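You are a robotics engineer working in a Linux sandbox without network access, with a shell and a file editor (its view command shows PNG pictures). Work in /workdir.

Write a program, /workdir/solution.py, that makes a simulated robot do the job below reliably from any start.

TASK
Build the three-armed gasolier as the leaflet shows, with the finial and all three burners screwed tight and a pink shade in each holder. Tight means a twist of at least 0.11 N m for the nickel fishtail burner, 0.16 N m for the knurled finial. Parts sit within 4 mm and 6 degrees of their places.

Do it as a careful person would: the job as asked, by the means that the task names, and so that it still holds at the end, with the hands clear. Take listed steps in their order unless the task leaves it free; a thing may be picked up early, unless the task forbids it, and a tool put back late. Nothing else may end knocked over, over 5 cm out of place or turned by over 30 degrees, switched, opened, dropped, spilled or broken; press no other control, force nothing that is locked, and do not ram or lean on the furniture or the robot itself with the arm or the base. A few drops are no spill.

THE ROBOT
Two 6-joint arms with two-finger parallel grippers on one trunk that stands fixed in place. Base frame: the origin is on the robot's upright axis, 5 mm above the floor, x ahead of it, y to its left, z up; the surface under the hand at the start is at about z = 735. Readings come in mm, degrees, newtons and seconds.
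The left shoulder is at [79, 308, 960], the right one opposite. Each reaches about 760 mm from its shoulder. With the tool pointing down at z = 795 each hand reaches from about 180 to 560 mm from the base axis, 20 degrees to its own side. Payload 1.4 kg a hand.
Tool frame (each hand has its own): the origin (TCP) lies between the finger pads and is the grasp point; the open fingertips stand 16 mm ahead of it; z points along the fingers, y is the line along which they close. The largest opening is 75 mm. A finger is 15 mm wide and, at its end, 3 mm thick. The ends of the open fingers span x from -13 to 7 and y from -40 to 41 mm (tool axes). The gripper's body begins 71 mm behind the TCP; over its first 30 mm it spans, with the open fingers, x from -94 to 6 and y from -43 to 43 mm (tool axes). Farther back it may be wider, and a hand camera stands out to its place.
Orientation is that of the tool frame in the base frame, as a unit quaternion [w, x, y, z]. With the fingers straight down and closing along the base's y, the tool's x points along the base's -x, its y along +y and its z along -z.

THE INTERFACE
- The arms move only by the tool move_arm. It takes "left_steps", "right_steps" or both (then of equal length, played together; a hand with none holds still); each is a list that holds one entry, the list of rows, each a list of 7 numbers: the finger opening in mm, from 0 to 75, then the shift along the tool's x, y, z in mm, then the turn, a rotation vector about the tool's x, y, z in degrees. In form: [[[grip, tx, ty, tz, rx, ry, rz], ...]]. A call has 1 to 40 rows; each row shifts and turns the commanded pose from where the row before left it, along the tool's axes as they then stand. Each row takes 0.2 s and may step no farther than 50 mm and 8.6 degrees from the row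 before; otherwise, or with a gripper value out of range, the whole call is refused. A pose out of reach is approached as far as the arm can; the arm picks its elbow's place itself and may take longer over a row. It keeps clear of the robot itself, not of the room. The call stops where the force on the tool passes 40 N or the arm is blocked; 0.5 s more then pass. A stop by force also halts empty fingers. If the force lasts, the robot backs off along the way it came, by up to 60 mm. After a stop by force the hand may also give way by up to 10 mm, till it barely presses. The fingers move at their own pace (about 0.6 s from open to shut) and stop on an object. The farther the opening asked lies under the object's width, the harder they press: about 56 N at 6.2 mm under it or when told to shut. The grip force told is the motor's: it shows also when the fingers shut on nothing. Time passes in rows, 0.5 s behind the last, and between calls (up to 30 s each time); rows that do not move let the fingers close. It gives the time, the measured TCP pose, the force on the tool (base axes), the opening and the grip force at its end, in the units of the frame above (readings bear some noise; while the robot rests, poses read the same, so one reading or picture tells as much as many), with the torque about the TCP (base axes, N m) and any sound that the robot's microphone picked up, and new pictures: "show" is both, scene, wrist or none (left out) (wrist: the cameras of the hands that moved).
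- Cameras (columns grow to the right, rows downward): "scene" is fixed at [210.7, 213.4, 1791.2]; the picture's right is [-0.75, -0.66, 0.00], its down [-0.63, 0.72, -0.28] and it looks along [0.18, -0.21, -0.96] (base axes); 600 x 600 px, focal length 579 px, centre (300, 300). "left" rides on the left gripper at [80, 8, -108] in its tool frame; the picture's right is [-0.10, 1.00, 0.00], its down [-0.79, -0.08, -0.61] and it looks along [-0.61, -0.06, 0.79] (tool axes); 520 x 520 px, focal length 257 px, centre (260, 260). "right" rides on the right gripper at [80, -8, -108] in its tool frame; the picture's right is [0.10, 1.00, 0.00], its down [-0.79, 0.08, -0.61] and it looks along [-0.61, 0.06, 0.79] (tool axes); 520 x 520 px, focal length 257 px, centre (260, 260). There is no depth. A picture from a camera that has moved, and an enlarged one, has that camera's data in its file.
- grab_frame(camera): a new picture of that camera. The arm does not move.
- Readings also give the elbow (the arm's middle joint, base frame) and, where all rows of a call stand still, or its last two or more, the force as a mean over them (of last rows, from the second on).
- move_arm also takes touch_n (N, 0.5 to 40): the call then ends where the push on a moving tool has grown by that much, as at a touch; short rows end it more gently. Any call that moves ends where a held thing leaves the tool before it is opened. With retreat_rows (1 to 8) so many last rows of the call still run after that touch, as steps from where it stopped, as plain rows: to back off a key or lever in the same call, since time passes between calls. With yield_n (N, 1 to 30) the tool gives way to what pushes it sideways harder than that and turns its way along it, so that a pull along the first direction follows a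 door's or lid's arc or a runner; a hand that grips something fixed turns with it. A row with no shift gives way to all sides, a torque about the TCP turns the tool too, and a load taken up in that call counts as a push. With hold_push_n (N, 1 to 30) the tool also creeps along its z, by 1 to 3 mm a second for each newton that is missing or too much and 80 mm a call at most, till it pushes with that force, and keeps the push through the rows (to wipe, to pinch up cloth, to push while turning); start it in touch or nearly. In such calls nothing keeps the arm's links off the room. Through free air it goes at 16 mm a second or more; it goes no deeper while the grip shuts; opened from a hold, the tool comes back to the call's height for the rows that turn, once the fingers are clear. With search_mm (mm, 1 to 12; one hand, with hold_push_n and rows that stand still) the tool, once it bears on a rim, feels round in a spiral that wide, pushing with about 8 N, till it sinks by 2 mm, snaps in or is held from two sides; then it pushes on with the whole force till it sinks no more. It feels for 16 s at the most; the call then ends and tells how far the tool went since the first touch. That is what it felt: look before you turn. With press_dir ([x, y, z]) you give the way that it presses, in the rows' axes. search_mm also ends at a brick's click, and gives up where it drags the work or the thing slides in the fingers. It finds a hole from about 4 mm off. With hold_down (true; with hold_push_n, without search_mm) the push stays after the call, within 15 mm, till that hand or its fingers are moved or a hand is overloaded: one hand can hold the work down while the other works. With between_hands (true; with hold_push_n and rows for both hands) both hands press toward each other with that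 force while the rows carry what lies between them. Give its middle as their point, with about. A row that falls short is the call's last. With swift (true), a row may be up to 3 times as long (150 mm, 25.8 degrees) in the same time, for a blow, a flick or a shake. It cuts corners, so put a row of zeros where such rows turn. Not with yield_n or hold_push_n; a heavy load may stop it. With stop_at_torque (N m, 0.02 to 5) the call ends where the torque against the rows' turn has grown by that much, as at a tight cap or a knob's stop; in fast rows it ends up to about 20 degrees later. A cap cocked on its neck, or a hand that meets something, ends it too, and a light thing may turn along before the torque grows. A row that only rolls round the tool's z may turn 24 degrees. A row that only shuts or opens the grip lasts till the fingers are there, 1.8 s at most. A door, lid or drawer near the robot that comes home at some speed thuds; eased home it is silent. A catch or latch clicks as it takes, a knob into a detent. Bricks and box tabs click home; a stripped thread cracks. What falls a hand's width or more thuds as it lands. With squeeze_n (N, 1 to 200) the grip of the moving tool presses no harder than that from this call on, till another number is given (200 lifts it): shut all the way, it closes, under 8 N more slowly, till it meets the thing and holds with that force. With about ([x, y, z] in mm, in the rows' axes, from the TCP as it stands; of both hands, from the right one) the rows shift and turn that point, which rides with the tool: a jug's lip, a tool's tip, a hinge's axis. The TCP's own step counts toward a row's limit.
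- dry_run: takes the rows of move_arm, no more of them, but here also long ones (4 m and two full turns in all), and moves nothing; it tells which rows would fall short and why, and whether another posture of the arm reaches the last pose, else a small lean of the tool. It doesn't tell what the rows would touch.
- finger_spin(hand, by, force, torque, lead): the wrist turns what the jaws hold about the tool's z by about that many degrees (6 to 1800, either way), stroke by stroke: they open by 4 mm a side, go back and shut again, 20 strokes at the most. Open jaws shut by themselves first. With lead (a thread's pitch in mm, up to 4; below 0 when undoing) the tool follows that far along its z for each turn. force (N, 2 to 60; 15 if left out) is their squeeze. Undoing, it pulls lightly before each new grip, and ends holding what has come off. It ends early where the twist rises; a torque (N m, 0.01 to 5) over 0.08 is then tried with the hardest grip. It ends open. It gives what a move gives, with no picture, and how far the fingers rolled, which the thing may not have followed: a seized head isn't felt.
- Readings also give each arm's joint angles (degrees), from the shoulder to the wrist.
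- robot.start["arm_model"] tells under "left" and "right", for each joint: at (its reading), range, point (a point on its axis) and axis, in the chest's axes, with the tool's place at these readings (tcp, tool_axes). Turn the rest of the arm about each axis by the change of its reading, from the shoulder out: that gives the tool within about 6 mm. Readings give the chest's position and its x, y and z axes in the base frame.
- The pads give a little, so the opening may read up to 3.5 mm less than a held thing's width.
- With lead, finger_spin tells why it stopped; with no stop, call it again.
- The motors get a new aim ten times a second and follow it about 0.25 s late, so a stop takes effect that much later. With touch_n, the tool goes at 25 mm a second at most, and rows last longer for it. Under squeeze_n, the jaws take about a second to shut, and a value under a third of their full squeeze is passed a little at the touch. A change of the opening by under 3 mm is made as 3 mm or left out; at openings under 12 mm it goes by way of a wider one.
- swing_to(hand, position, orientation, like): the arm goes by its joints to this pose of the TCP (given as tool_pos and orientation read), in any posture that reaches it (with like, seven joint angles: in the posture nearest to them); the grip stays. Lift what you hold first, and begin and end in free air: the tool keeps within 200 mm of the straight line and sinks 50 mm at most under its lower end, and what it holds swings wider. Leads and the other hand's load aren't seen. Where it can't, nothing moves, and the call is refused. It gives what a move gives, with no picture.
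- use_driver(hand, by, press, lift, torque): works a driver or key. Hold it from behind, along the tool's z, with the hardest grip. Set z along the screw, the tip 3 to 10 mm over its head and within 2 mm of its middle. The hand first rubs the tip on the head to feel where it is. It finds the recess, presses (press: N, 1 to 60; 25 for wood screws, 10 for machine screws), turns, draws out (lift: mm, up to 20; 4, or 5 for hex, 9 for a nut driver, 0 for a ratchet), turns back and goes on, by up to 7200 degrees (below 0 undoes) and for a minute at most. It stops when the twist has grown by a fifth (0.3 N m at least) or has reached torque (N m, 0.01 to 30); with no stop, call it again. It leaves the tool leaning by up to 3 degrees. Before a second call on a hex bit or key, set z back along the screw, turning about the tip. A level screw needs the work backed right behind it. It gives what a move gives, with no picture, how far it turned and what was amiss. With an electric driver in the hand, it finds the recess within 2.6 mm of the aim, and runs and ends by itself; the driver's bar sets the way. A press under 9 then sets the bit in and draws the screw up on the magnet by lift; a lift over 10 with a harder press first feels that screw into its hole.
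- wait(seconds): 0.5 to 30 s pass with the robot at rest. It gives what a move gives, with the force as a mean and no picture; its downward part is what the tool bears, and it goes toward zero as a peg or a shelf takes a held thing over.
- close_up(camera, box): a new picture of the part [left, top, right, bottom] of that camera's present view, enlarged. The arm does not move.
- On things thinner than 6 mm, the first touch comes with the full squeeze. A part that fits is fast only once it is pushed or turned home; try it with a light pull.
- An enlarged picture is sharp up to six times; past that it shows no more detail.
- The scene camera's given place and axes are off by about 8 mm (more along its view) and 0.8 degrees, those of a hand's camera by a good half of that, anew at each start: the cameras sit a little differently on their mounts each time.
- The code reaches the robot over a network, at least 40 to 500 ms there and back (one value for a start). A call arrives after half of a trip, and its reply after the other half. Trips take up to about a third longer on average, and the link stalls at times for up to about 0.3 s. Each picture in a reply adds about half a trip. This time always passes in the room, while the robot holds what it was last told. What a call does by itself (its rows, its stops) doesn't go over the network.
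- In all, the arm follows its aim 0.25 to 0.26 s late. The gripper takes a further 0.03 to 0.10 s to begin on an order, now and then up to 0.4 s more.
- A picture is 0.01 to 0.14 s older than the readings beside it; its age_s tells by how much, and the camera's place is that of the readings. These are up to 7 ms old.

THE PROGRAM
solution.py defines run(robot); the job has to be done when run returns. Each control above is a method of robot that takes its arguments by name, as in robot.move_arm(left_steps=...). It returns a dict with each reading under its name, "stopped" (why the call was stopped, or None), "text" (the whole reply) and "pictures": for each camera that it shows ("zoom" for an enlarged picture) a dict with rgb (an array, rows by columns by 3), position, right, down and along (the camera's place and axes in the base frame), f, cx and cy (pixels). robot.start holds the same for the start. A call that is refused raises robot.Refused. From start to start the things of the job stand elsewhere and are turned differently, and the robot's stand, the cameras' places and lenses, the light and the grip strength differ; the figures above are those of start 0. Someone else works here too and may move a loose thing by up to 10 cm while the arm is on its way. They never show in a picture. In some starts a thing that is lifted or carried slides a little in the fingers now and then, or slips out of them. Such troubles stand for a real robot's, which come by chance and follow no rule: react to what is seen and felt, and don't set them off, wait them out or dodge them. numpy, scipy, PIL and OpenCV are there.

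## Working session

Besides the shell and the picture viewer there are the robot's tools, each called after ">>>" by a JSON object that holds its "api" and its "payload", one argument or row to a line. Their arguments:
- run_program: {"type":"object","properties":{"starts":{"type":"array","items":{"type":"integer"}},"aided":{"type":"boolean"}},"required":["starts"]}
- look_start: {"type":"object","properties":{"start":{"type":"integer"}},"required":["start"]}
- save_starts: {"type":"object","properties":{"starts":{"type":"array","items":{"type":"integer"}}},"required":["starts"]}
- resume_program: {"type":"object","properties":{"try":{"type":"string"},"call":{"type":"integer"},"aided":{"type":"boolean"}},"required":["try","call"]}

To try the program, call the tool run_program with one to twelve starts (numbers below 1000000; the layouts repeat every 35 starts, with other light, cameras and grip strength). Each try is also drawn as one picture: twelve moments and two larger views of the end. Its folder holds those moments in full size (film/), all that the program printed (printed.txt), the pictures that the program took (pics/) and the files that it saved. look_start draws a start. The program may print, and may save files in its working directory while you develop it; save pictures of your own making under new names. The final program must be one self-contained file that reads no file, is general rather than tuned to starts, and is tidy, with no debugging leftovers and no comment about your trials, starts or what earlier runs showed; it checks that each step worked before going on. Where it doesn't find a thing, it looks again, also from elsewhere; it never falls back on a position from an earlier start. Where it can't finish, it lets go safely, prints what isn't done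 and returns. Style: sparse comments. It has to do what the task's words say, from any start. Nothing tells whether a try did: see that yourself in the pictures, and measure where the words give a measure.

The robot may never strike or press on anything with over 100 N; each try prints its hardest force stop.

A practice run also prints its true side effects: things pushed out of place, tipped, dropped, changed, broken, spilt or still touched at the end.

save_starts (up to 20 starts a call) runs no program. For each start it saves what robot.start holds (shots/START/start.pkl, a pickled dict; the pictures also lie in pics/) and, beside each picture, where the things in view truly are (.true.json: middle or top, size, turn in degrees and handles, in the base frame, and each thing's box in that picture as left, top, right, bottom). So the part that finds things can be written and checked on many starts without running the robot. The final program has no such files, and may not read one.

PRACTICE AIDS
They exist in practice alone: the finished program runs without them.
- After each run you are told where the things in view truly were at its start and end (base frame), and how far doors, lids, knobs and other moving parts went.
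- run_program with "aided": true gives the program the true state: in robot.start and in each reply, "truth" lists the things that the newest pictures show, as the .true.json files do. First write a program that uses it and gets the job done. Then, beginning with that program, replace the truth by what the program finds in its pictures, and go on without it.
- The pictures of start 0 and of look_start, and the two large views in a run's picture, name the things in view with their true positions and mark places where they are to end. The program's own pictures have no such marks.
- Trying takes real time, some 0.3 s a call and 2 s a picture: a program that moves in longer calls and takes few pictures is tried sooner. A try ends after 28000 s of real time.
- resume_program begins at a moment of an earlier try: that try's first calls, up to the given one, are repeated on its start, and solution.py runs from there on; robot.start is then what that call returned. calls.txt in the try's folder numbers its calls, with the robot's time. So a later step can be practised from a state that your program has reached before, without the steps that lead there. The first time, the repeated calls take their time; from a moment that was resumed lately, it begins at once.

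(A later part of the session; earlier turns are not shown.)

```bash
cd /workdir && cat src/shapes.py src/parts.py
```

```text
import cv2
from functools import lru_cache
from scipy.spatial import ConvexHull


def along(a, b, spacing):
    a, b = np.asarray(a, float), np.asarray(b, float)
    n = int(round(np.linalg.norm(b - a) / spacing))
    return a + (b - a) * (np.arange(n)[:, None] + 0.5) / max(n, 1)


class FlatField:
    """Signed distance to a polygon, or distance to a line, as a table."""
    CELL = 0.125

    def __init__(self, points, filled):
        self.low = points.min(0) - 12
        self.size = ((points.max(0) + 12 - self.low) / self.CELL).astype(int)
        image = np.ones(self.size[::-1], np.uint8)
        line = [np.round((points - self.low) / self.CELL * 16).astype(np.int32)]
        if filled:
            cv2.fillPoly(image, line, 0, shift=4)
        else:
            cv2.polylines(image, line, False, 0, shift=4)
        self.table = (cv2.distanceTransform(image, cv2.DIST_L2, 0)
                      - cv2.distanceTransform(1 - image, cv2.DIST_L2, 0) + 1.0 - image) * self.CELL

    def __call__(self, a, b):
        a, b = (a - self.low[0]) / self.CELL, (b - self.low[1]) / self.CELL
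        i, j = np.clip(a, 0, self.size[0] - 1), np.clip(b, 0, self.size[1] - 1)
        return self.table[(j + 0.5).astype(int), (i + 0.5).astype(int)] + self.CELL * np.hypot(a - i, b - j)


class Solid:
    """Creases are rows of: point, tangent, the two faces' normals, sharp, convex."""
    creases = np.zeros((0, 14))

    def edges(self, eye):
        c = self.creases
        sight = unit(eye - c[:, :3])
        a, b = (sight * c[:, 6:9]).sum(1), (sight * c[:, 9:12]).sum(1)
        outline = (a * b < 0) & (c[:, 13] > 0)
        keep = outline | ((c[:, 12] > 0) & (a > 0.05) & (b > 0.05))
        return np.column_stack([c[:, :6], unit(c[:, 6:9] + c[:, 9:12]), outline])[keep]


class Lathe(Solid):
    """A profile of (radius, height) pairs, running outward and up the outside, turned about the upright."""

    def __init__(self, profile, x=0.0, spacing=1.2):
        self.profile = p = np.array(profile, float).reshape(-1, 2)
        self.centre = np.array([x, 0.0, 0.0])
        self.field = FlatField(np.where(p[:, :1] > 0, p, p - [6, 0]), True)
        way = unit(np.roll(p, -1, 0) - p)
        normal = way[:, ::-1] * [1, -1]
        creases, flanks = [], []
        for i, (r, z) in enumerate(p):
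            after = p[(i + 1) % len(p)]
            if normal[i, 0] > 0.05:
                flanks += [[*s, *normal[i]] for s in along(p[i], after, spacing)]
            if r > 0:
                n = int(2 * np.pi * r / (spacing * max(1.0, r / 12) ** 0.6))
                a = np.arange(n) * 2 * np.pi / n
                out = np.column_stack([np.cos(a), np.sin(a), 0 * a])
                turn = way[i - 1, 0] * way[i, 1] - way[i - 1, 1] * way[i, 0]
                creases.append(np.column_stack(
                    [self.centre + r * out + z * UP, np.cross(UP, out)]
                    + [normal[k, 0] * out + normal[k, 1] * UP for k in (i - 1, i)]
                    + [np.full(n, way[i - 1] @ way[i] < 0.84), np.full(n, turn > 0)]))
        self.creases, self.flanks = np.vstack(creases), np.array(flanks)
        self.corners = self.creases[:, :3]

    def distance(self, x):
        return self.field(np.hypot(x[..., 0] - self.centre[0], x[..., 1]), x[..., 2])

    def edges(self, eye):
        e = eye - self.centre
        r, z, nr, nz = self.flanks.T
        cos = (nr * r + nz * (z - e[2])) / (nr * np.hypot(e[0], e[1]) + 1e-9)
        seen = np.abs(cos) < 0.999
        r, z, nr, nz = np.tile(self.flanks[seen], (2, 1)).T[..., None]
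        a = np.arctan2(e[1], e[0]) + np.r_[np.arccos(cos[seen]), -np.arccos(cos[seen])]
        out = np.column_stack([np.cos(a), np.sin(a), 0 * a])
        flanks = np.column_stack([self.centre + r * out + z * UP, nr * UP - nz * out, nr * out + nz * UP, 1 + 0 * a])
        return np.vstack([super().edges(eye), flanks])


class Hull(Solid):
    """The convex hull of some points; hollow makes it a recess in the shape's other solids."""

    def __init__(self, points, spacing=1.2, hollow=False):
        self.corners, self.hollow = np.array(points, float), hollow
        hull = ConvexHull(self.corners)
        self.planes = np.unique(hull.equations.round(5), axis=0)
        normals, creases = hull.equations[:, :3] * (-1 if hollow else 1), []
        for i, others in enumerate(hull.neighbors):
            for j in others[others > i]:
                if normals[i] @ normals[j] < 0.9999:
                    a, b = self.corners[np.intersect1d(hull.simplices[i], hull.simplices[j])]
                    pair = [UP if hollow and normals[k, 2] < -0.99 else normals[k] for k in (i, j)]
                    convex = not hollow or min(normals[i, 2], normals[j, 2]) < -0.99
                    creases += [[*s, *unit(b - a), *pair[0], *pair[1], pair[0] @ pair[1] < 0.84, convex]
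                                for s in along(a, b, spacing)]
        self.creases = np.array(creases).reshape(-1, 14)

    def distance(self, x):
        return (self.planes[:, :3] @ x.reshape(-1, 3).T + self.planes[:, 3:]).max(0).reshape(x.shape[:-1])


class Tube(Solid):
    """A round tube along a line of (x, z) pairs."""

    def __init__(self, line, radius):
        line, self.radius = np.array(line, float).reshape(-1, 2), radius
        self.field = FlatField(line, False)
        self.middle = np.insert(np.vstack([along(a, b, 1.5) for a, b in zip(line, line[1:])]), 1, 0, 1)
        self.way = unit(np.gradient(self.middle, axis=0))
        self.corners = np.vstack([self.middle + radius * d for d in np.vstack([np.eye(3), -np.eye(3)])])

    def distance(self, x):
        return np.hypot(self.field(x[..., 0], x[..., 2]), x[..., 1]) - self.radius

    def edges(self, eye):
        out = np.cross(self.way, unit(eye - self.middle))
        keep = np.linalg.norm(out, axis=1) > 0.3
        return np.vstack([np.column_stack([self.middle + self.radius * n, self.way, n, keep])[keep]
                          for n in (unit(out), -unit(out))])


def slab(*levels, T=np.eye(4)):
    """Corners of rectangles given as (half x, half y, z)."""
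    return apply(T, [(i * x, j * y, z) for x, y, z in levels for i in (-1, 1) for j in (-1, 1)])


class Shape:
    def __init__(self, solids):
        self.solids = [s for s in solids if not getattr(s, 'hollow', False)]
        self.hollows = [s for s in solids if s not in self.solids]
        corners = np.vstack([s.corners for s in self.solids])
        self.corners = corners[ConvexHull(corners).vertices]
        self.low, self.high = corners.min(0), corners.max(0)
        self.middle = (self.low + self.high) / 2
        self.radius = np.linalg.norm(corners - self.middle, axis=1).max()

    def distance(self, x):
        d = np.min([s.distance(x) for s in self.solids], 0)
        for s in self.hollows:
            d = np.maximum(d, -np.minimum(s.distance(x), s.distance(x - UP)))
        return d

    def edges(self, eye):
        """Rows of point, tangent, outward normal and whether it is an outline, as seen from eye."""
        e = np.vstack([s.edges(eye) for s in self.solids + self.hollows])
        return e[self.distance(e[:, :3] + 0.5 * e[:, 6:9]) > 0.1]

    def hit(self, start, way, length):
        """How far each ray runs before it meets the shape; inf where it does not."""
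        start = np.broadcast_to(start, way.shape)
        a, b = (self.low - start) / (way + 1e-12), (self.high - start) / (way + 1e-12)
        t, end = np.maximum(np.minimum(a, b).max(1), 0), np.minimum(np.maximum(a, b).min(1), length)
        found, live = np.full(len(way), np.inf), np.flatnonzero(t < end)
        while len(live):
            steps = t[live, None] + 0.6 * np.arange(1 if len(live) > 2000 else 5)
            d = self.distance(start[live, None] + steps[..., None] * way[live, None])
            met = d.min(1) < 0
            found[live[met]] = t[live[met]]
            t[live] = steps[:, -1] + np.maximum(0.9 * d[:, -1], 0.6)
            live = live[~met & (t[live] < end[live])]
        return found

    @lru_cache(None)
    def skin(self, spacing):
        """Points spread over the surface."""
        axes = [np.arange(a - 1, b + 2, 2.0) for a, b in zip(self.low, self.high)]
        x = np.stack(np.meshgrid(*axes), -1).reshape(-1, 3)
        x = np.vstack([self.corners] + [s.creases[:, :3] for s in self.solids] + [x])
        x = x[np.abs(self.distance(x) + 0.6) < 1.05]
        return x[np.unique(np.round(x / spacing), axis=0, return_index=True)[1]]


# ---- The parts and the gripper, in mm. Each part has its origin at the middle of its underside.

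SOCKET_OUT, SOCKET_FLOOR, SOCKET_TOP, ROD_TOP = 20.0, 67.1, 91.1, 133.6
STUD_OUT, STUD_FLOOR, STUD_TOP, BLOCK_TOP = 84.65, 42.2, 55.1, 38.7
HOLDER_FLOOR, COVER_TOP, BOARD_TOP, BOARDS_APART = 3.3, 14.9, 9.0, 571.0
SOCKETS = [pose(rot([0, 0, a])) @ pose(None, (SOCKET_OUT, 0, SOCKET_FLOOR)) for a in (0, 120, 240)]
COUNT = {'stand': 1, 'arm': 3, 'cover': 1, 'finial': 1, 'holder': 3, 'burner': 3, 'shade': 3}


def stand_solids():
    solids = [Lathe([0, 0, 62.2, 0, 62, 4.7, 51.1, 12.3, 30, 15, 30.1, 17.8, 16, 22, 11, 25, 15, 30.6, 16.8, 37.5,
                     15.2, 44.6, 10.5, 50.9, 23.5, 59, 31.8, 60.9, 31.9, 67, 12.3, 67, 12.5, 91, 2.75, 91.1,
                     2.7, 132.2, 1.7, ROD_TOP, 0, ROD_TOP], spacing=1.5)]
    depth = SOCKET_TOP - SOCKET_FLOOR
    for T in SOCKETS:
        solids += [Hull(slab((9.5, 9.5, 0), (9.5, 9.5, depth), T=T), 1.5),
                   Hull(slab((6.3, 6.3, depth), (5.2, 5.2, depth - 1.4), T=T), 1.5, hollow=True),
                   Hull(slab((5.2, 5.2, 0), (5.2, 5.2, depth - 1.4), T=T), 1.5, hollow=True)]
    return solids


def board_solids():
    return [Hull(slab((145, 135, 0), (145, 135, BOARD_TOP - 0.4)), 8),
            Hull(slab((140.2, 130.2, 1), (140.2, 130.2, BOARD_TOP)), 8)]


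SHAPES = {
    'stand': Shape(stand_solids()),
    'nipple': Shape([Hull(slab((18, 5, 4), (18, 5, 15), T=pose(None, (64, 0, 0))), np.inf)]),
    'arm': Shape([
        Lathe([0, 29.5, 5.2, 30, 9, 35.9, 10.75, 38, 11.05, STUD_FLOOR, 3.85, 42.5, 3.9, 52.6, 2.95, STUD_TOP,
               0, STUD_TOP], STUD_OUT),
        Hull(slab((7.27, 7.27, 24), (7.27, 7.27, BLOCK_TOP))),
        Hull(slab((4.2, 4.2, 0), (4.97, 4.97, 0.7), (4.97, 4.97, 25))),
        Tube([7, 31.4, 28, 31.55, 33.1, 30.05, 37.1, 26.55, 46.6, 12.55, 50.5, 9.3, 55.6, 7.75, 72.8, 7.9,
              78.8, 9.6, 83.3, 14.25, 84.8, 19.85, 84.8, 30], 4.35)]),
    'cover': Shape([Lathe([3.2, 0, 28.8, 0, 29, 8.65, 20.9, 12.3, 10.4, 14.3, 3.15, COVER_TOP])]),
    'finial': Shape([Lathe([0, 10, 3.2, 10, 3.2, 1.1, 4.35, 0, 8.95, 0, 12.05, 3, 12.05, 13.1, 5.8, 16, 5.05, 17.5,
                            7.65, 22.65, 5.7, 27.55, 1.4, 34.05, 0, 34.05], spacing=1.0)]),
    'holder': Shape([Lathe([5.05, 0, 23.2, 0, 24.25, 2.5, 25.2, 12.9, 25.6, 15.25, 22.9, 15.35, 21.6, 13.2,
                            21.65, HOLDER_FLOOR, 4.25, HOLDER_FLOOR])]),
    'burner': Shape([Lathe([0, 10, 4.1, 10, 4.2, 1.15, 5.35, 0, 8.9, 0, 9.05, 11.8, 9.9, 16.3, 9.85, 24.8, 9.55, 27,
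                            4.5, 29.1, 4.05, 35, 2.55, 37.05, 0, 37.05], spacing=1.0)]),
    'shade': Shape([Lathe([18.6, 0, 20.05, 0, 21.05, 0.95, 21.05, 14, 25.4, 20.9, 28.6, 32.6, 28.5, 44.4, 26.15, 55.3,
                           26.55, 63, 29.05, 68.2, 26.55, 68.2, 24.1, 62.2, 23.7, 54.9, 25.7, 43, 25.7, 32, 22.5, 20.5,
                           18.55, 13.9])]),
    'board': Shape(board_solids()),
    'rack': Shape(board_solids() + [Hull(slab((12.1, 12.1, 8), (12.1, 12.1, 27.2), T=pose(None, (x, 50, 0))), 2.5)
                                    for x in (-95, -25, 45)]),
    'leaflet': Shape([Hull([(x + d, y, z) for x, z in ((0, 0), (148, 265)) for y in (-210, 210) for d in (0, 3)], 8),
                      Hull([(x, y, z) for x, z in ((3, 0), (193, 0), (120, 205)) for y in (-170, 170)], np.inf)]),
}

# Sections of a finger: z, then its span in x, then its span in y from the gripping face.
FINGER_SECTIONS = [(15.5, -5.5, 5.8, 0.05, 2.9), (-9.6, -28, 6.2, 0.6, 7), (-26, -48, 6.9, 1.2, 12.7),
                   (-41, -69, 7.4, 1, 18.8), (-46, -94, 7.4, 1, 20.7), (-60, -94, 7.4, 1, 24)]


def finger_shape(side):
    rings = [[(x, side * y, s[0]) for x in s[1:3] for y in s[3:]] for s in FINGER_SECTIONS]
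    return Shape([Hull(a + b, 1.0 if i < 3 else 6.0) for i, (a, b) in enumerate(zip(rings, rings[1:]))])


def camera_mount(hand):
    s = SIDE[hand]
    return pose(rot([0, 0, 5.7 * s]) @ rot([0, -37.6, 0]) @ rot([0, 0, 90]), (80, 8 * s, -108))


def palm_shape(hand):
    y = 8 * SIDE[hand]
    return Shape([Hull(slab((51, 44, -56), (51, 44, -77), T=pose(None, (-44, 0, 0))), 6),
                  Lathe([0, -197, 30, -197, 30, -75, 0, -75], -44, 6),
                  Hull(slab((11, 14, -75), (11, 14, -104), T=pose(None, (-84, 0, 0))), 6),
                  Hull(slab((11, 11, -21), (11, 11, 1), T=camera_mount(hand)), 6),
                  Hull([(x, y * (x > 0) + a, b - 117) for x in (-16, 80) for a in (-4, 4) for b in (-4, 4)], 6)])


FINGERS = {side: finger_shape(side) for side in (1, -1)}
PALMS = {hand: palm_shape(hand) for hand in HANDS}
PLATE = Shape([Hull(slab((150, 440, 800), (150, 440, 859), T=pose(None, (13, 0, 0))), np.inf)])


def link_balls(hand, points, axes):
    """Centres and radii of balls that cover an arm, from its joint points and axes."""
    _, shoulder, elbow, knuckle, wrist, _ = np.moveaxis(points, -2, 0)
    ahead = SIDE[hand] * axes[..., 4, :]
    balls = [(shoulder + (elbow - shoulder) * t, 48) for t in np.linspace(0, 1, 7)]
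    balls += [(elbow + (knuckle - elbow) * t + np.cross(axes[..., 1, :], unit(knuckle - elbow)) * 48 * (1 - t), 42)
              for t in np.linspace(0.1, 1, 7)]
    balls += [(wrist + 68 * ahead, 43), ((wrist + knuckle) / 2 + 35 * ahead, 38)]
    return np.stack([b[0] for b in balls], -2), np.array([b[1] for b in balls], float)
```

```bash
cd /workdir && cat src/vision.py
```

```text
# ---- Pictures. A small convolutional net tells which pixels show which part; edges then give its pose.

CLASSES = ('none', 'stand', 'arm', 'holder', 'cover', 'burner', 'finial', 'shade', 'board', 'leaflet')
NET_SCALE = 1.3  # pixels to the mm at which the net sees best


@lru_cache(None)
def net_layers():
    raw, layers = lzma.decompress(base64.b85decode(''.join(NET_WEIGHTS.split()))), []
    while raw:
        rows, columns, step = struct.unpack_from('<HHf', raw)
        bias = np.frombuffer(raw, '<f2', columns, 8).astype('f4')
        weights = np.frombuffer(raw, 'i1', rows * columns, 8 + 2 * columns).reshape(rows, columns)
        layers.append((weights.astype('f4') * step, bias))
        raw = raw[8 + (rows + 2) * columns:]
    return layers


def run_net(rgb):
    """For every 4 x 4 pixels: the share of each class, then how far up and how far out on its part it lies."""
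    layers = iter(net_layers())

    def convolve(x):
        weights, bias = next(layers)
        x = sliding_window_view(np.pad(x, ((1, 1), (1, 1), (0, 0))), (3, 3, x.shape[2]))
        return np.maximum(x.reshape(-1, len(weights)) @ weights + bias, 0).reshape(*x.shape[:2], -1)

    def quarters(x):
        return [x[i::2, j::2] for i in (0, 1) for j in (0, 1)]

    def normed(x):
        return x / np.sqrt((x * x).mean(-1, keepdims=True) + 0.1)

    size, levels = len(rgb), []
    x = (cv2.log(np.pad(rgb, ((0, -size % 32), (0, -size % 32), (0, 0))).astype('f4') + 20) - 4.5) * 1.7
    x = convolve(np.dstack(quarters(x)))
    for depth in (2, 2, 2, 1):
        x = normed(np.max(quarters(x), 0))
        for _ in range(depth):
            x = convolve(x)
        levels.append(x)
    for level in levels[2::-1]:
        x = convolve(normed(level + cv2.resize(x, None, fx=2, fy=2)))
    weights, bias = next(layers)
    x = x[:size // 4, :size // 4] @ weights + bias
    return np.dstack([softmax(x[..., :-2], -1), x[..., -2:]])


def part_coordinates(kind, x):
    shape = SHAPES[kind]
    width = SHAPES['nipple' if kind == 'stand' else kind].high[0]
    out = (x[..., 0] - shape.low[0]) / (width - shape.low[0]) if kind == 'arm' else np.hypot(*x.T[:2]).T / width
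    return 2 * np.stack([x[..., 2] / shape.high[2], out], -1) - 1


def turning(a, b):
    """The least rotation that takes direction a to direction b."""
    axis = np.cross(a, b) + [1e-9, 0, 0]
    return rot(unit(axis * 1e6) * np.degrees(np.arctan2(np.linalg.norm(axis), np.dot(a, b))))


def sample(image, pixels):
    pixels = pixels.astype('f4')
    return cv2.remap(image, pixels[..., 0], pixels[..., 1], cv2.INTER_LINEAR, borderMode=cv2.BORDER_REPLICATE)


class Picture:
    def __init__(self, rgb, f, centre):
        self.rgb, self.f, self.centre, self.size = rgb, f, np.asarray(centre, float), len(rgb)
        self.levels, self.blurs = {}, {}

    def pixels(self, X):
        return X[..., :2] / np.maximum(X[..., 2:], 1) * self.f + self.centre

    def shows(self, X):
        return (X[..., 2] > 20) & (np.abs(self.pixels(X) - self.size / 2).max(-1) < self.size * 0.49)

    def rays(self, pixels):
        return unit(np.insert(pixels - self.centre, 2, self.f, -1))

    def at(self, f):
        """This picture, resized to about that focal length."""
        size = int(self.size * 1.5 ** np.clip(np.round(np.log(f / self.f) / np.log(1.5)), -5, 1))
        if size != self.size and size not in self.levels:
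            k = size / self.size
            rgb = cv2.resize(self.rgb, (size, size), interpolation=cv2.INTER_AREA if k < 1 else cv2.INTER_LINEAR)
            self.levels[size] = Picture(rgb, self.f * k, (self.centre + 0.5) * k - 0.5)
        return self.levels.get(size, self)

    @cached_property
    def cells(self):
        return np.ascontiguousarray(run_net(self.rgb).transpose(2, 0, 1))

    def mask(self, kind):
        return self.cells[CLASSES.index(kind.replace('rack', 'board'))]

    def read(self, cells, X):
        return sample(cells, (self.pixels(X.reshape(len(X), -1, 3)) - 1.5) / 4).reshape(X.shape[:-1])

    @cached_property
    def logs(self):
        return cv2.log(cv2.GaussianBlur(self.rgb.astype('f4'), (0, 0), 0.9) + 30)

    @cached_property
    def grain(self):
        """The direction of the edge at each pixel, as the cosine and sine of twice its angle."""
        gx, gy = cv2.Sobel(self.logs, -1, 1, 0), cv2.Sobel(self.logs, -1, 0, 1)
        xx, yy, xy = (cv2.transform(a, np.ones((1, 3))) for a in (gx * gx, gy * gy, gx * gy))
        return np.dstack([xx - yy, 2 * xy]) / (xx + yy + 0.15)[..., None]

    def agreement(self, pixels, normals, blur):
        if blur not in self.blurs:
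            self.blurs[blur] = cv2.GaussianBlur(self.grain, (0, 0), blur)
        g, (x, y) = sample(self.blurs[blur], pixels), normals.T
        return g[..., 0] * (x * x - y * y) + g[..., 1] * 2 * x * y

    def project_edges(self, M, edges):
        """Pixels and outward normals of a thing's edges, and how a shift in its own frame moves them."""
        X, R = apply(M, edges[:, :3]), M[:3, :3]
        u = self.pixels(X)
        n = unit(self.pixels(X + 0.01 * edges[:, 3:6] @ R.T) - u)[:, ::-1] * [1, -1]
        n[((self.pixels(X + 0.01 * edges[:, 6:9] @ R.T) - u) * n).sum(1) < 0] *= -1
        return u, n, np.column_stack([n, -(n * X[:, :2]).sum(1) / X[:, 2]]) * (self.f / X[:, 2:]) @ R

    def nearest_edges(self, u, n, reach):
        """How far along each normal the likeliest edge lies, and how surely."""
        d = np.arange(-int(1.5 * reach) - 4, int(1.5 * reach) + 5)
        line = sum(sample(self.logs, (u + a * n[:, ::-1] * [1, -1])[:, None] + d[:, None] * n[:, None])
                   for a in (-2, 0, 2))
        slope = np.linalg.norm(line[:, 2:] - line[:, :-2], axis=2) / 3
        a, b, c = slope[:, :-2], slope[:, 1:-1], slope[:, 2:]
        peak = (b > a) & (b >= c) & (b > 0.03) & (b > 0.4 * cv2.dilate(slope, np.ones((1, 7)))[:, 1:-1])
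        offset = d[2:-2] + np.where(peak, 0.5 * (a - c) / np.minimum(a - 2 * b + c, -1e-9), 0)
        weight = peak * b / (b + 0.1) * np.exp(-1.1 * (offset / reach) ** 2)
        return offset[np.arange(len(u)), weight.argmax(1)], weight.max(1) ** 2 / (weight.sum(1) + 0.1)
```

```bash
cd /workdir && sed -n 1,420p src/world.py
```

```text
# ---- One Kalman filter holds the errors of the arms and cameras together with the poses of all things.

JOINT_OFFSET, JOINT_OFFSET_SD = (0, 0.35, 0.1, 0.6, 0, 0), (0.3, 0.5, 0.5, 3, 1.8, 2.4)
JOINT_FLEX = np.array([0, 0.045, 0, 0.43, 0.76, 0])  # degrees to the N m
JOINT_LASH = np.array([0.15, 0.04, 0.01, 0.015, 0.05, 0.045])
JOINT_WANDER = np.array([0.09, 0.06, 0.06, 0.12, 0.12, 0.12])
FIXTURES = ('board', 'rack', 'leaflet')
ROUND = ('cover', 'finial', 'holder', 'burner', 'shade')
AREAS = {'stand': 10000, 'arm': 1300, 'holder': 1700, 'cover': 2100, 'burner': 520, 'finial': 520, 'shade': 3600}

Fit = namedtuple('Fit', 'T weight rest edges share')


def about(centre, step):
    """A shift, and a turn about centre."""
    R = rot(step[3:])
    return pose(R, centre - R @ centre + step[:3])


def step_to(centre, T):
    return np.r_[apply(T, centre) - centre, rotvec(T[:3, :3])]


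def twists(points, axes):
    return np.hstack([np.radians(np.cross(points, axes)), axes]).T


class Node:
    """A frame that rides on its parent. Its errors are counted in its own axes, about its centre."""

    def __init__(self, local, parent=None, centre=(0, 0, 0)):
        self.local, self.parent, self.centre = local, parent, np.array(centre, float)

    @property
    def T(self):
        return self.parent.T @ self.local if self.parent else self.local

    @property
    def place(self):
        return apply(self.T, self.centre)

    def twists(self):
        R = self.T[:3, :3]
        return np.hstack([np.vstack([R, 0 * R]), twists(self.place, R.T)])

    def correct(self, step):
        self.local = self.local @ about(self.centre, step)


class Thing(Node):
    def __init__(self, kind, local, parent=None):
        super().__init__(local, parent, SHAPES[kind].middle * [kind == 'arm', 0, 1])
        self.kind, self.shape = kind, SHAPES[kind]
        self.belief = self.best_scale = 0.0
        self.seen = self.missed = -1
        self.searches, self.settled = 0, False


class Hand(Node):
    """The true tool frame, from the motors' readings and the errors of the joints."""

    def __init__(self, name):
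        foot = np.array([60, 300 * SIDE[name], 960])
        super().__init__(None, Node(about(foot, np.array([0, 0, 0, 0, -0.86, 0])), centre=foot))
        self.name, self.q, self.width = name, None, 75.0
        self.offset, self.wander, self.lash = np.array(JOINT_OFFSET, float), np.zeros(6), np.zeros(6)

    def error(self, q):
        points, axes, T = arm_frames(self.name, q)
        masses = [(1.2, points[1:3].mean(0), 1), (1.0, points[2:4].mean(0), 2), (0.45, points[4], 3),
                  (0.9, apply(T, [-44, 0, -90]), 5)]
        torque = sum(kg * 9.81e-3 * (np.cross(UP, at - points) * axes).sum(1) * (np.arange(6) <= last)
                     for kg, at, last in masses)
        return self.offset + self.wander + JOINT_FLEX * torque

    def correct(self, step):
        self.offset, self.wander = self.offset + step[:6], self.wander + step[6:]
        self.joints = self.q + self.error(self.q) + self.lash
        self.points, self.axes, self.local = arm_frames(self.name, self.joints)

    def twists(self):
        base = self.parent.T
        return np.tile(twists(apply(base, self.points), self.axes @ base[:3, :3].T), 2)

    def solids(self, T=None, width=None):
        T, width = self.T if T is None else T, self.width if width is None else width
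        return [(PALMS[self.name], T)] + [(FINGERS[s], T @ pose(None, (0, s * width / 2, 0))) for s in (1, -1)]

    def balls(self):
        centres, radii = link_balls(self.name, self.points, self.axes)
        return apply(self.parent.T, centres), radii


@lru_cache(None)
def rest_turns(kind):
    """The ways in which a part can lie on a level top."""
    if kind == 'arm':
        return [rot(v) for v in ([0, 3, 0], [0, -28, 0], [80, 0, 0], [-80, 0, 0])]
    tilts = {'stand': [0], 'finial': [0, 90, 113], 'burner': [0, 88], 'shade': [0, 76, 89, 180]}.get(kind, [0, 180])
    return [rot([0, tilt, 0]) for tilt in tilts]


class World:
    def __init__(self):
        self.slots, self.P = {}, np.zeros((0, 0))
        self.things, self.cameras, self.looks = [], {}, 0
        self.hands = {name: Hand(name) for name in HANDS}
        for hand in self.hands.values():
            self.add(hand.parent, (12, 3, 3, 0.2, 0.4, 0.2))
            self.add(hand, np.r_[JOINT_OFFSET_SD, JOINT_WANDER])
        self.table = self.add(Node(pose(None, (0, 0, 740))), (0, 0, 8, 0, 0, 0))
        self.nipple_votes = np.zeros(3)

    def add(self, node, sd):
        self.slots[node], node.prior = len(self.P) + np.arange(len(sd)), np.array(sd, float)
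        self.P = block_diag(self.P, np.diag(np.square(sd)))
        if isinstance(node, Thing):
            self.things.append(node)
        return node

    def remove(self, thing):
        gone = self.slots.pop(thing)
        self.things.remove(thing)
        self.P = np.delete(np.delete(self.P, gone, 0), gone, 1)
        self.slots = {node: at - 6 * (at > gone[0]) for node, at in self.slots.items()}

    def all(self, *kinds):
        return [t for t in self.things if t.kind in kinds]

    def one(self, kind):
        return next(iter(self.all(kind)), None)

    def loose(self, *kinds):
        return [t for t in self.all(*(kinds or COUNT)) if t.parent is None and t.kind != 'stand']

    @property
    def level(self):
        return self.table.local[2, 3]

    def jacobian(self, node, against=None):
        """How the errors move a node against another one, or against the base, in the node's axes."""
        J = np.zeros((6, len(self.P)))
        for link, sign in ((node, 1), (against, -1)):
            while link:
                if link in self.slots:
                    J[:, self.slots[link]] += sign * link.twists()
                link = link.parent
        return np.linalg.solve(node.twists(), J)

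    def covariance(self, node, against=None):
        J = self.jacobian(node, against)
        return J @ self.P @ J.T

    def update(self, H, misses, noise, gate=np.inf):
        S = H @ self.P @ H.T + noise
        if misses @ np.linalg.solve(S, misses) > gate:
            return False
        gain = np.linalg.solve(S, H @ self.P).T
        self.P -= gain @ S @ gain.T
        self.P, step = (self.P + self.P.T) / 2, gain @ misses
        for node, at in self.slots.items():
            node.correct(step[at])
        return True

    def loosen(self, node, sd, axes=np.eye(3)):
        """The node may have moved by so much along and about these axes."""
        R = np.kron(np.eye(2), node.T[:3, :3].T @ axes)
        self.P[np.ix_(self.slots[node], self.slots[node])] += R @ np.diag(np.square(sd)) @ R.T

    def doubt(self, node, share):
        """Gives up some of what was learnt about a camera and its arm."""
        while node:
            at = self.slots[node]
            self.P[at, at] += (share * node.prior) ** 2
            node = node.parent

    def put(self, thing, parent, local, sd):
        """Forgets where a thing was."""
        at = self.slots[thing]
        self.P[at] = self.P[:, at] = 0
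        self.P[at, at] = np.square(sd)
        thing.parent, thing.local, thing.settled = parent, local, False

    def attach(self, thing, parent):
        A = np.eye(len(self.P))
        A[self.slots[thing]] = self.jacobian(thing, parent)
        self.P = A @ self.P @ A.T
        thing.local, thing.parent, thing.settled = inv(parent.T) @ thing.T if parent else thing.T, parent, False

    def read(self, reply):
        for name, hand in self.hands.items():
            q = np.delete(reply[name + '_joint angles'], 2)
            points, axes, T = arm_frames(name, q)
            J = twists(points - T[:3, 3], axes)[:3]
            q = q + J.T @ np.linalg.solve(J @ J.T + 4 * np.eye(3), reply[name + '_tool_pos'] - T[:3, 3])
            if hand.q is not None:
                hand.lash = np.clip(hand.lash - (q - hand.q), -JOINT_LASH, JOINT_LASH)
                self.stir(hand, np.abs(q - hand.q))
            hand.q, hand.width = q, reply[name + '_width']
            hand.correct(np.zeros(12))

    def stir(self, hand, moved):
        """A move leaves the joints a little differently than they read."""
        kept, at = np.exp(-moved.max() / 25 - np.clip(moved - 0.05, 0, 0.25)), self.slots[hand][6:]
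        self.P[at] *= kept[:, None]
        self.P[:, at] *= kept
        self.P[at, at] += (1 - kept ** 2) * JOINT_WANDER ** 2
        hand.wander = hand.wander * kept

    def view(self, name, data, reply):
        if name not in self.cameras:
            axes = Rotation.from_matrix(np.column_stack([data[k] for k in ('right', 'down', 'along')]))
            T, hand = pose(axes.as_matrix(), data['position']), self.hands.get(name)
            if hand:
                T = inv(arm_frames(name, hand.q)[2]) @ T
            self.cameras[name] = self.add(Node(T, hand), (3, 3, 4.5, 0.3, 0.3, 0.3) if hand else (6, 6, 10, 0.6, 0.6, 0.6))
        self.looks += 1
        return View(self, self.cameras[name], Picture(data['rgb'], data['f'], (data['cx'] - 0.5, data['cy'] - 0.5)))

    def in_sight(self, eye, points, things, hands=None):
        """Whether nothing of these things and of the robot lies between each point and the eye."""
        length, way = np.linalg.norm(eye - points, axis=1) - 25, unit(eye - points)
        clear, solids = np.ones(len(points), bool), [(PLATE, np.eye(4))] + [(t.shape, t.T) for t in things]
        for hand in self.hands.values() if hands is None else hands:
            solids += hand.solids()
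            centres, radii = hand.balls()
            reach = np.clip(way @ (eye - centres).T, 0, length[:, None])
            clear &= (np.linalg.norm(eye - way[:, None] * reach[..., None] - centres, axis=2) > radii).all(1)
        for shape, T in solids:
            near = clear & (np.linalg.norm(np.cross(way, apply(T, shape.middle) - eye), axis=1) < shape.radius)
            if near.any():
                clear[near] = np.isinf(shape.hit(apply(inv(T), points[near]), way[near] @ T[:3, :3], length[near]))
        return clear

    def ground(self, points, margin=0.0):
        """The height of the table or board under each point, with the boards taken wider by margin."""
        height = np.full(points.shape[:-1], self.level)
        for board in self.all('board', 'rack'):
            x = np.abs(apply(inv(board.T), points)[..., :2])
            height[(x < board.shape.high[:2] + margin).all(-1)] = self.level + BOARD_TOP
        return height

    def rest_on(self, thing, height, sd):
        """Its lowest point lies so high above the table."""
        T = thing.T
        low = thing.shape.corners[(thing.shape.corners @ T[2, :3]).argmin()]
        H = np.r_[T[2, :3], 0, 0, 0] @ self.jacobian(thing, self.table)
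        return self.update(H[None], np.array([self.level + height - apply(T, low)[2]]), np.eye(1) * sd ** 2, 16)

    def settle(self, thing):
        """Once a part is seen to lie clear of the boards' edges, it is known to rest level."""
        C, corners = self.covariance(thing, self.table), apply(thing.T, thing.shape.corners)
        low = corners[corners[:, 2] < corners[:, 2].min() + BOARD_TOP + 2]
        height = 0.0 if thing.kind == 'stand' else self.ground(low, 4).max() - self.level
        up = thing.T[2, :3]
        way = unit(np.r_[up[:2] + 1e-9, 0])
        miss = min((np.degrees(np.arccos(R[2, 2]) - np.arccos(np.clip(up[2], -1, 1))) for R in rest_turns(thing.kind)),
                   key=abs)
        axes = np.array([np.cross(way, UP), way])[:2 if abs(up[2]) > 0.9 else 1]
        if thing.kind != 'stand':
            crowded = any(t.shape.distance(apply(inv(t.T), corners[corners[:, 2] > low[:, 2].min() + 3])).min() < 2
                          for t in self.things if t is not thing)
            if (crowded or self.ground(low, -4).min() - self.level < height or thing.kind == 'arm'
                    or np.trace(axes @ C[3:, 3:] @ axes.T) > 6 or abs(miss) > 4):
                return
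        if self.update(axes @ self.jacobian(thing)[3:], np.r_[miss, 0][:len(axes)],
                       np.eye(len(axes)) * (0.1 if thing.kind == 'stand' else 0.5 if len(axes) > 1 else 1.5) ** 2, 12):
            thing.settled = self.rest_on(thing, height, 0.4)

    def at_work(self, points):
        """Whether points lie over the part of the table where the job's things can be."""
        x, y, _ = apply(inv(self.one('board').T), points).T
        return (x > -215) & (x < 400) & (y > -330) & (y < 780) & (points[..., 0] < 900)

    def find_boards(self, views):
        """Matches the two parts boards, side by side, against what the views show on the table's plane."""
        grid = np.stack(np.meshgrid(np.arange(-100, 1000, 8), np.arange(-800, 900, 8), self.level + BOARD_TOP), -1)
        grid, shown = grid[:, :, 0], []
        for view in views:
            X, picture = apply(inv(view.camera.T), grid), view.picture
            steep = np.clip(-2 * unit(grid - view.camera.place)[..., 2], 0, 1) ** 2
            shown.append(picture.read(picture.mask('board'), X) * picture.shows(X) * steep)
        shown, best = np.max(shown, 0).astype('f4'), (0.35, None)
        around = grid[:141, :137] - grid[70, 68]
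        for yaw in range(-60, 61, 2):
            x = np.abs(around @ rot([0, 0, yaw]))
            pair = np.clip(np.minimum(145 - x[..., 0], 135 - np.abs(x[..., 1] - BOARDS_APART / 2)) / 16, 0, 1)
            match = cv2.filter2D(shown, -1, pair / pair.sum(), borderType=cv2.BORDER_CONSTANT)
            if match.max() > best[0]:
                best = match.max(), pose(rot([0, 0, yaw]), grid.reshape(-1, 3)[match.argmax()] - BOARD_TOP * UP)
        if best[1] is not None:
            for kind, x, y, sd in (('board', 0, -1, 15), ('rack', 0, 1, 15), ('leaflet', 210, 0, 25)):
                local = inv(self.table.T) @ best[1] @ pose(None, (x, y * BOARDS_APART / 2, 0))
                self.add(Thing(kind, local, self.table), (sd, sd, 0.2, 0.05, 0.05, sd / 5))
        return best[1] is not None


class View:
    """One picture, with the camera that took it."""

    def __init__(self, world, camera, picture):
        self.world, self.camera, self.picture = world, camera, picture

    def depth(self, thing):
        return max(apply(inv(self.camera.T), thing.place)[2], 300 if thing.kind in FIXTURES else 80)

    def unhidden(self, points, things):
        shown = self.picture.shows(apply(inv(self.camera.T), points))
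        shown[shown] = self.world.in_sight(self.camera.place, points[shown], things)
        return shown

    def edges(self, thing, others, most):
        edges = thing.shape.edges(apply(inv(thing.T), self.camera.place))
        edges = edges[self.picture.shows(apply(inv(self.camera.T) @ thing.T, edges[:, :3]))]
        edges = edges[::len(edges) // most + 1]
        return edges[self.unhidden(apply(thing.T, edges[:, :3] + 0.45 * edges[:, 6:9]), others + [thing])]

    def share(self, thing, others):
        """How much of a thing is in view, and how much of that looks like it."""
        points = apply(thing.T, thing.shape.skin(thing.shape.radius / 4))
        points = points[self.unhidden(points, others)]
        if not len(points):
            return 0.0, 0.0
        level = self.picture.at(NET_SCALE * self.depth(thing))
        return (len(points) / len(thing.shape.skin(thing.shape.radius / 4)),
                level.read(level.mask(thing.kind), apply(inv(self.camera.T), points)).mean())

    def align(self, thing, edges, C):
        """Searches among the poses that C allows for the one whose outline suits the picture best."""
        M, depth, rng = inv(self.camera.T) @ thing.T, self.depth(thing), np.random.default_rng(0)
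        picture, level = self.picture.at(min(self.picture.f, 2 * depth)), self.picture.at(NET_SCALE * depth)
        _, n, G = picture.project_edges(M, edges)
        lever, outline = edges[:, :3] - thing.centre, edges[:, 9] > 0
        J, stiffness = np.hstack([G, np.radians(np.cross(lever, G))]), np.linalg.inv(C)
        mean, spread = np.zeros(6), 1.7 * C
        for _ in range(9):
            pixels = np.sqrt(((J @ spread) * J).sum(1).mean())
            if pixels < 0.8:
                break
            blur = 1.2 * 2 ** np.clip(np.round(np.log2(pixels / 2.4)), 0, 4)
            steps = mean + rng.normal(size=(200, 6)) @ np.linalg.cholesky(spread).T
            X = apply(M, lever @ rot(-steps[:, 3:]) + thing.centre + steps[:, None, :3])
            score = picture.agreement(picture.pixels(X), n, blur).mean(1) if blur < 6 else 0
            if thing.kind != 'finger':
                mask = cv2.GaussianBlur(level.mask(thing.kind), (0, 0), blur * level.f / picture.f / 4)
                X = X[:, outline]
                out = np.insert(n[outline], 2, 0, 1) * X[..., 2:] * (blur / picture.f + 2 / level.f)
                score = score + 0.5 * (level.read(mask, X - out) - level.read(mask, X + out)).mean(1)
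            best = steps[np.argsort(0.002 * ((steps @ stiffness) * steps).sum(1) - score)[:22]]
            mean, spread = best.mean(0), 0.2 * spread + 0.8 * (best - mean).T @ (best - mean) / len(best)
        return mean

    def fit(self, thing, C, others):
        """Fits a thing's edges to the picture, from where it is thought to be with covariance C."""
        start, depth, C = thing.T, self.depth(thing), C + 0.01 * np.eye(6)
        trial, picture = copy(thing), self.picture.at(min(self.picture.f, 3.2 * depth))
        trial.local, trial.parent = start, None
        edges = self.edges(trial, others, 300)
        if edges[:, 9].sum() < 12:
            return None
        trial.correct(self.align(trial, edges, C))
        for reach in (4, 3, 2.2, 1.6, 1.4):
            if reach in (4, 2.2):
                edges = self.edges(trial, others, 700)
            if edges[:, 9].sum() < 12:
                return None
            u, n, G = picture.project_edges(inv(self.camera.T) @ trial.T, edges)
            misses, sure = picture.nearest_edges(u, n, reach)
            if thing.kind in FIXTURES:
                level, out = self.picture.at(NET_SCALE * depth), n * (4 + 6 * picture.f / depth)
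                sure *= np.abs(np.subtract(*(level.read(level.mask(thing.kind), picture.rays(u + d))
                                             for d in (-out, out)))) > 0.3
            length = np.linalg.norm(np.diff(u, axis=0), axis=1)
            weight = np.sqrt(sure * min(0.5, np.median(length) / 8))
            J = np.hstack([G, np.radians(np.cross(edges[:, :3] - thing.centre, G))]) * weight[:, None]
            T, moved = trial.T, step_to(thing.centre, inv(start) @ trial.T)
            trial.correct(np.linalg.solve(C @ J.T @ J + np.eye(6), C @ J.T @ (weight * misses) - moved))
        Q, L = np.linalg.qr(J)
        return Fit(T, L, Q.T @ (weight * misses), np.average(sure * (np.abs(misses) < 1.2), weights=0.3 + edges[:, 9]),
                   self.share(trial, others)[1] if thing.kind in COUNT else 1.0)

    def noise(self, thing, fit):
        """The noise of a fit, allowing for faults of the part's model."""
        depth, size = self.depth(thing), min(0.6 * thing.shape.radius, 80)
        way, fault = unit(apply(inv(thing.T), self.camera.place) - thing.centre), 0.1 + 0.15 * depth / self.picture.f
        fault *= 2 if thing.kind not in COUNT else max(1, 30 * depth / self.picture.f / thing.shape.radius)
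        floor = fault ** 2 * block_diag(np.eye(3) + np.outer(way, way) * (0.6 * depth / size) ** 2,
                                        np.eye(3) * np.degrees(1 / size) ** 2)
        return (np.eye(6) + fit.weight @ floor @ fit.weight.T) * max(1, 0.36 / max(fit.edges, 0.1)) ** 4

    def use(self, thing, fit, gate=30):
        misses = fit.rest + fit.weight @ step_to(thing.centre, inv(thing.T) @ fit.T)
        H = fit.weight @ self.world.jacobian(thing, self.camera)
        return self.world.update(H, misses, self.noise(thing, fit), gate)

    def rate(self, kind, poses, others, slide):
        """How well the silhouette of each pose covers the net's mask, after sliding it by up to so many mm."""
        shape, eye = SHAPES[kind], inv(self.camera.T)
        middle = apply(eye @ poses[0], shape.middle)
        level, across = self.picture.at(NET_SCALE * middle[2]), turning(UP, unit(middle)).T[:2]
        square = lambda n: (np.indices((n, n)).reshape(2, -1).T / (n - 1) * 2 - 1) @ across
        grid, slides = middle + 1.1 * shape.radius * square(36 if kind == 'arm' else 22), slide * square(11)
        back = np.linalg.inv(eye @ poses)
        ways, starts = unit(grid) @ back[:, :3, :3].transpose(0, 2, 1), np.repeat(back[:, None, :3, 3], len(grid), 1)
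        far = shape.hit(starts.reshape(-1, 3), ways.reshape(-1, 3), np.inf).reshape(len(poses), -1, 1)
        met = np.isfinite(far)
        model = part_coordinates(kind, starts + ways * np.where(met, far, 0)) * met
        X = grid + slides[:, None]
        wide = middle + (1.1 * shape.radius + slide) * square(30)
        free = self.unhidden(apply(self.camera.T, wide), others)[cKDTree(wide).query(X)[1]]
        share = level.read(level.mask(kind), X) * free
        told = np.stack([level.read(cells, X) for cells in level.cells[-2:]], -1)
        gain = 2 * share - 0.9 * free - 0.1 - 0.5 * share * (told ** 2).sum(2)
        score = (met[..., 0] @ gain.T - 0.5 * (model ** 2).sum(2) @ share.T
                 + model.reshape(len(poses), -1) @ (told * share[..., None]).reshape(len(slides), -1).T)
        area = AREAS[kind] / np.sum((grid[1] - grid[0]) ** 2)
        return score.max(1) / area, slides[score.argmax(1)] @ self.camera.T[:3, :3].T
```

```bash
cd /workdir && sed -n 420,600p src/world.py
```

```text
    def merit(self, kind, fit, others):
        return fit.edges + 0.5 * self.rate(kind, fit.T[None], others, 0)[0][0]

    def search(self, kind, way, others, slide):
        """The best fit for a part that lies somehow on the table along that ray, with its merit."""
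        shape, eye, world, poses = SHAPES[kind], self.camera.place, self.world, []
        for R in rest_turns(kind):
            height = R[2] @ shape.middle - (shape.corners @ R[2]).min()
            at = lambda z: eye + way * (z + height - eye[2]) / way[2]
            place = at(world.level if kind == 'stand' else world.ground(at(world.level + 5)[None])[0])
            yaws = range(0, 120, 15) if kind == 'stand' else range(0, 360, 10) if kind == 'arm' else range(0, 360, 20)
            for yaw in yaws[:1 if abs(R[2, 2]) > 0.9999 and kind != 'stand' else None]:
                poses.append(pose(rot([0, 0, yaw]) @ R, place) @ pose(None, -shape.middle))
        poses, found, tried = np.array(poses), [(0.0, None)], []
        scores, slides = self.rate(kind, poses, others, slide)
        for i in np.argsort(-scores):
            T = pose(None, slides[i]) @ poses[i]
            if scores[i] < max(0.08, 0.6 * scores.max()) or len(tried) > 3:
                break
            if kind != 'stand':
                if any(np.abs((T - other)[:3, :3] * [kind == 'arm', 0, 1]).max() < 0.6 for other in tried):
                    continue
                tried.append(T)
            R, tilt = np.kron(np.eye(2), T[:3, :3]), 1.5 if kind == 'stand' else 9
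            C = block_diag(6 * np.eye(3) + 30 * np.outer(way, way) / way[2] ** 2, np.diag([tilt, tilt, 7]) ** 2)
            fit = self.fit(Thing(kind, T), R.T @ C @ R, others)
            if fit and fit.share > 0.45:
                found.append((self.merit(kind, fit, others), fit))
        return max(found, key=lambda pair: pair[0])

    def adopt(self, thing, fit):
        """Takes a fit as a fresh start for a thing."""
        world = self.world
        if thing.kind == 'stand':
            turn = max(SOCKETS, key=lambda S: fit.T[:3, :3] @ S[:3, 0] @ thing.T[:3, 0])[:3, :3]
            fit = fit._replace(T=fit.T @ pose(turn), weight=fit.weight @ np.kron(np.eye(2), turn))
        world.put(thing, None, fit.T, (30, 30, 30, 10, 10, 10 * (thing.kind not in ROUND)))
        self.use(thing, fit, np.inf)
        under = world.ground(apply(thing.T, thing.shape.corners)) - world.level
        world.rest_on(thing, (under.min() + under.max()) / 2, 3 + under.std())
        thing.searches, thing.best_scale = 1, self.picture.f / self.depth(thing)

    def track(self, thing):
        """Finds a known thing again. Tells whether it is there; None where the picture cannot say."""
        world, scale = self.world, self.picture.f / self.depth(thing)
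        others, C = [t for t in world.things if t is not thing], world.covariance(thing, self.camera)
        turn = 80 / thing.shape.radius
        C += np.diag([0.7, 0.7, 0.7, turn, turn, turn * (thing.kind not in ROUND)]) ** 2
        if thing.kind in FIXTURES:
            if scale < 0.45 or np.linalg.norm(thing.place - self.camera.place) > 2.2 * self.picture.f:
                return None
            fit = self.fit(thing, C, others)
            if fit and fit.edges > 0.25 and self.use(thing, fit, 20):
                return True
            if fit:
                world.loosen(thing, (2, 2, 0, 0, 0, 0.5))
            return None
        shown, share = self.share(thing, others)
        if shown < (0.1 if thing.kind == 'stand' else 0.25) or scale * thing.shape.radius < 11:
            return None
        fit = self.fit(thing, C, others)
        alike = bool(fit and fit.share > (0.25 if thing.parent else 0.45))
        poor = not alike or fit.edges < 0.25
        doubted = poor or thing.searches < 3 or scale > 1.3 * thing.best_scale
        if not thing.parent and shown > 0.6 and doubted and scale > min(1.0, 0.7 * thing.best_scale):
            merit, rival = self.search(thing.kind, unit(thing.place - self.camera.place), others, 12)
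            thing.searches, thing.best_scale = thing.searches + 1, max(thing.best_scale, scale)
            if rival and rival.edges > 0.25 and merit > (self.merit(thing.kind, fit, others) + 0.07 if alike else 0):
                self.adopt(thing, rival)
                return True
        if fit and (alike and fit.edges > 0.15 or fit.edges > 0.4):
            if self.use(thing, fit, 16):
                return True
            if alike and fit.edges > 0.36 and shown > 0.4 and scale > min(1.0, 0.7 * thing.best_scale):
                world.loosen(thing, np.array([2, 2, 2, 2 * turn, 2 * turn, 3 * (thing.kind not in ROUND)]),
                             thing.T[:3, :3])
                world.doubt(self.camera, 0.03)
                thing.settled = False
                return self.use(thing, fit) or None
        return False if shown > 0.5 and share < 0.3 and not alike else None

    def discover(self, kind):
        """Explains patches of a kind's mask that no known thing covers, by new or moved parts."""
        world, eye, R = self.world, self.camera.place, self.camera.T[:3, :3]
        dip = max(0.3, -(R @ self.picture.rays(np.full(2, self.picture.size / 2)))[2])
        level = self.picture.at(NET_SCALE * (eye[2] - world.level) / dip)
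        rows, columns = np.nonzero(level.mask(kind) > 0.5)
        ways = level.rays(4.0 * np.column_stack([columns, rows]) + 1.5) @ R.T
        far = (eye[2] - world.level - 12) / np.maximum(-ways[:, 2], 0.01)
        points = eye + ways * far[:, None]
        known = [t for t in world.all('leaflet', 'nipple', *COUNT) if t.parent or t.seen == world.looks]
        left = np.zeros(level.mask(kind).shape, np.uint8)
        left[rows, columns] = 2 - (world.in_sight(eye, points + 60 * ways, known) & world.at_work(points))
        left = ((left == 1) & (cv2.dilate(left, None) == 1)).astype(np.uint8)
        patches = (cv2.connectedComponents(cv2.dilate(left, None))[1] * left)[rows, columns]
        areas = np.bincount(patches, (4 * far / level.f) ** 2 * (ways @ R[:, 2]) ** 3 * (patches > 0), 1)
        for patch in np.argsort(-areas)[:4]:
            own = patches == patch
            if areas[patch] < 0.3 * AREAS[kind]:
                break
            way = unit(ways[own].mean(0))
            if self.picture.f / far[own].mean() / (way @ R[:, 2]) * SHAPES[kind].radius < 12 or way[2] > -0.2:
                continue
            slide = SHAPES[kind].radius * (0.3 if 0.7 < areas[patch] / AREAS[kind] < 1.4 else 0.6)
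            merit, fit = self.search(kind, way, known + world.all('rack'), slide)
            if merit > 0.45 and fit.edges > 0.22:
                self.enter(kind, fit, merit)
                return True
        return False

    def enter(self, kind, fit, merit):
        world, thing = self.world, Thing(kind, fit.T)
        apart = lambda t: np.linalg.norm(t.place - thing.place)
        unseen = [t for t in world.all(kind) if not t.parent and t.seen < world.looks
                  and (apart(t) < 25 or t.missed > t.seen and apart(t) < 150 or kind == 'stand')]
        thing = min(unseen, key=apart) if unseen else world.add(thing, np.zeros(6))
        self.adopt(thing, fit)
        thing.seen, thing.belief = world.looks, merit
        if kind == 'stand' and not unseen:
            world.things.append(Thing('nipple', np.eye(4), thing))

    def find_nipple(self):
        world, stand = self.world, self.world.one('stand')
        points = apply(stand.T, [72 * S[:3, 0] + 12 * UP for S in SOCKETS])
        level = self.picture.at(NET_SCALE * self.depth(stand))
        share = level.read(level.mask('stand'), apply(inv(self.camera.T), points))
        world.nipple_votes += (share - 0.15) * self.unhidden(points, world.all(*COUNT))
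        world.one('nipple').local = pose(SOCKETS[world.nipple_votes.argmax()][:3, :3])

    def find_fingers(self):
        """The fingers' outlines tell how the camera sits on its hand."""
        hand = self.camera.parent
        for shape, T in hand.solids(np.eye(4))[1:]:
            finger = Node(T, hand, (-10, 0, -10))
            finger.kind, finger.shape = 'finger', shape
            fit = self.fit(finger, self.world.covariance(finger, self.camera), [])
            if fit and fit.edges > 0.35:
                self.use(finger, fit._replace(weight=fit.weight / 4, rest=fit.rest / 4))

    def study(self):
        """Brings the world up to date with this picture."""
        world = self.world
        for thing in sorted(world.all(*FIXTURES), key=lambda t: np.linalg.norm(t.place - self.camera.place)):
            self.track(thing)
        for kind in COUNT:
            for thing in sorted(world.all(kind), key=self.depth):
                there = self.track(thing)
                if there:
                    thing.seen, thing.belief = world.looks, min(thing.belief + 0.5, 2.0)
                elif there is False:
                    thing.missed, thing.belief = world.looks, thing.belief - 1.1
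            if kind == 'stand' and not any(t.seen > t.missed for t in world.all(kind)):
                self.discover(kind)
        for kind in tuple(COUNT)[1:]:
            for _ in range(COUNT[kind] - sum(bool(t.parent) or t.seen == world.looks for t in world.all(kind))):
                if not self.discover(kind):
                    break
        for thing in world.loose() + world.all('stand'):
            doubled = any(np.linalg.norm(t.place - thing.place) < 14 and (t.seen, t.belief) >= (thing.seen, thing.belief)
                          for t in world.all(*COUNT) if t is not thing)
            if (thing.belief < 0 or doubled) and thing.kind != 'stand':
                world.remove(thing)
            elif thing.seen == world.looks and not thing.settled and thing.searches > 1:
                world.settle(thing)
        if world.one('stand') and world.one('stand').seen == world.looks:
            self.find_nipple()
```

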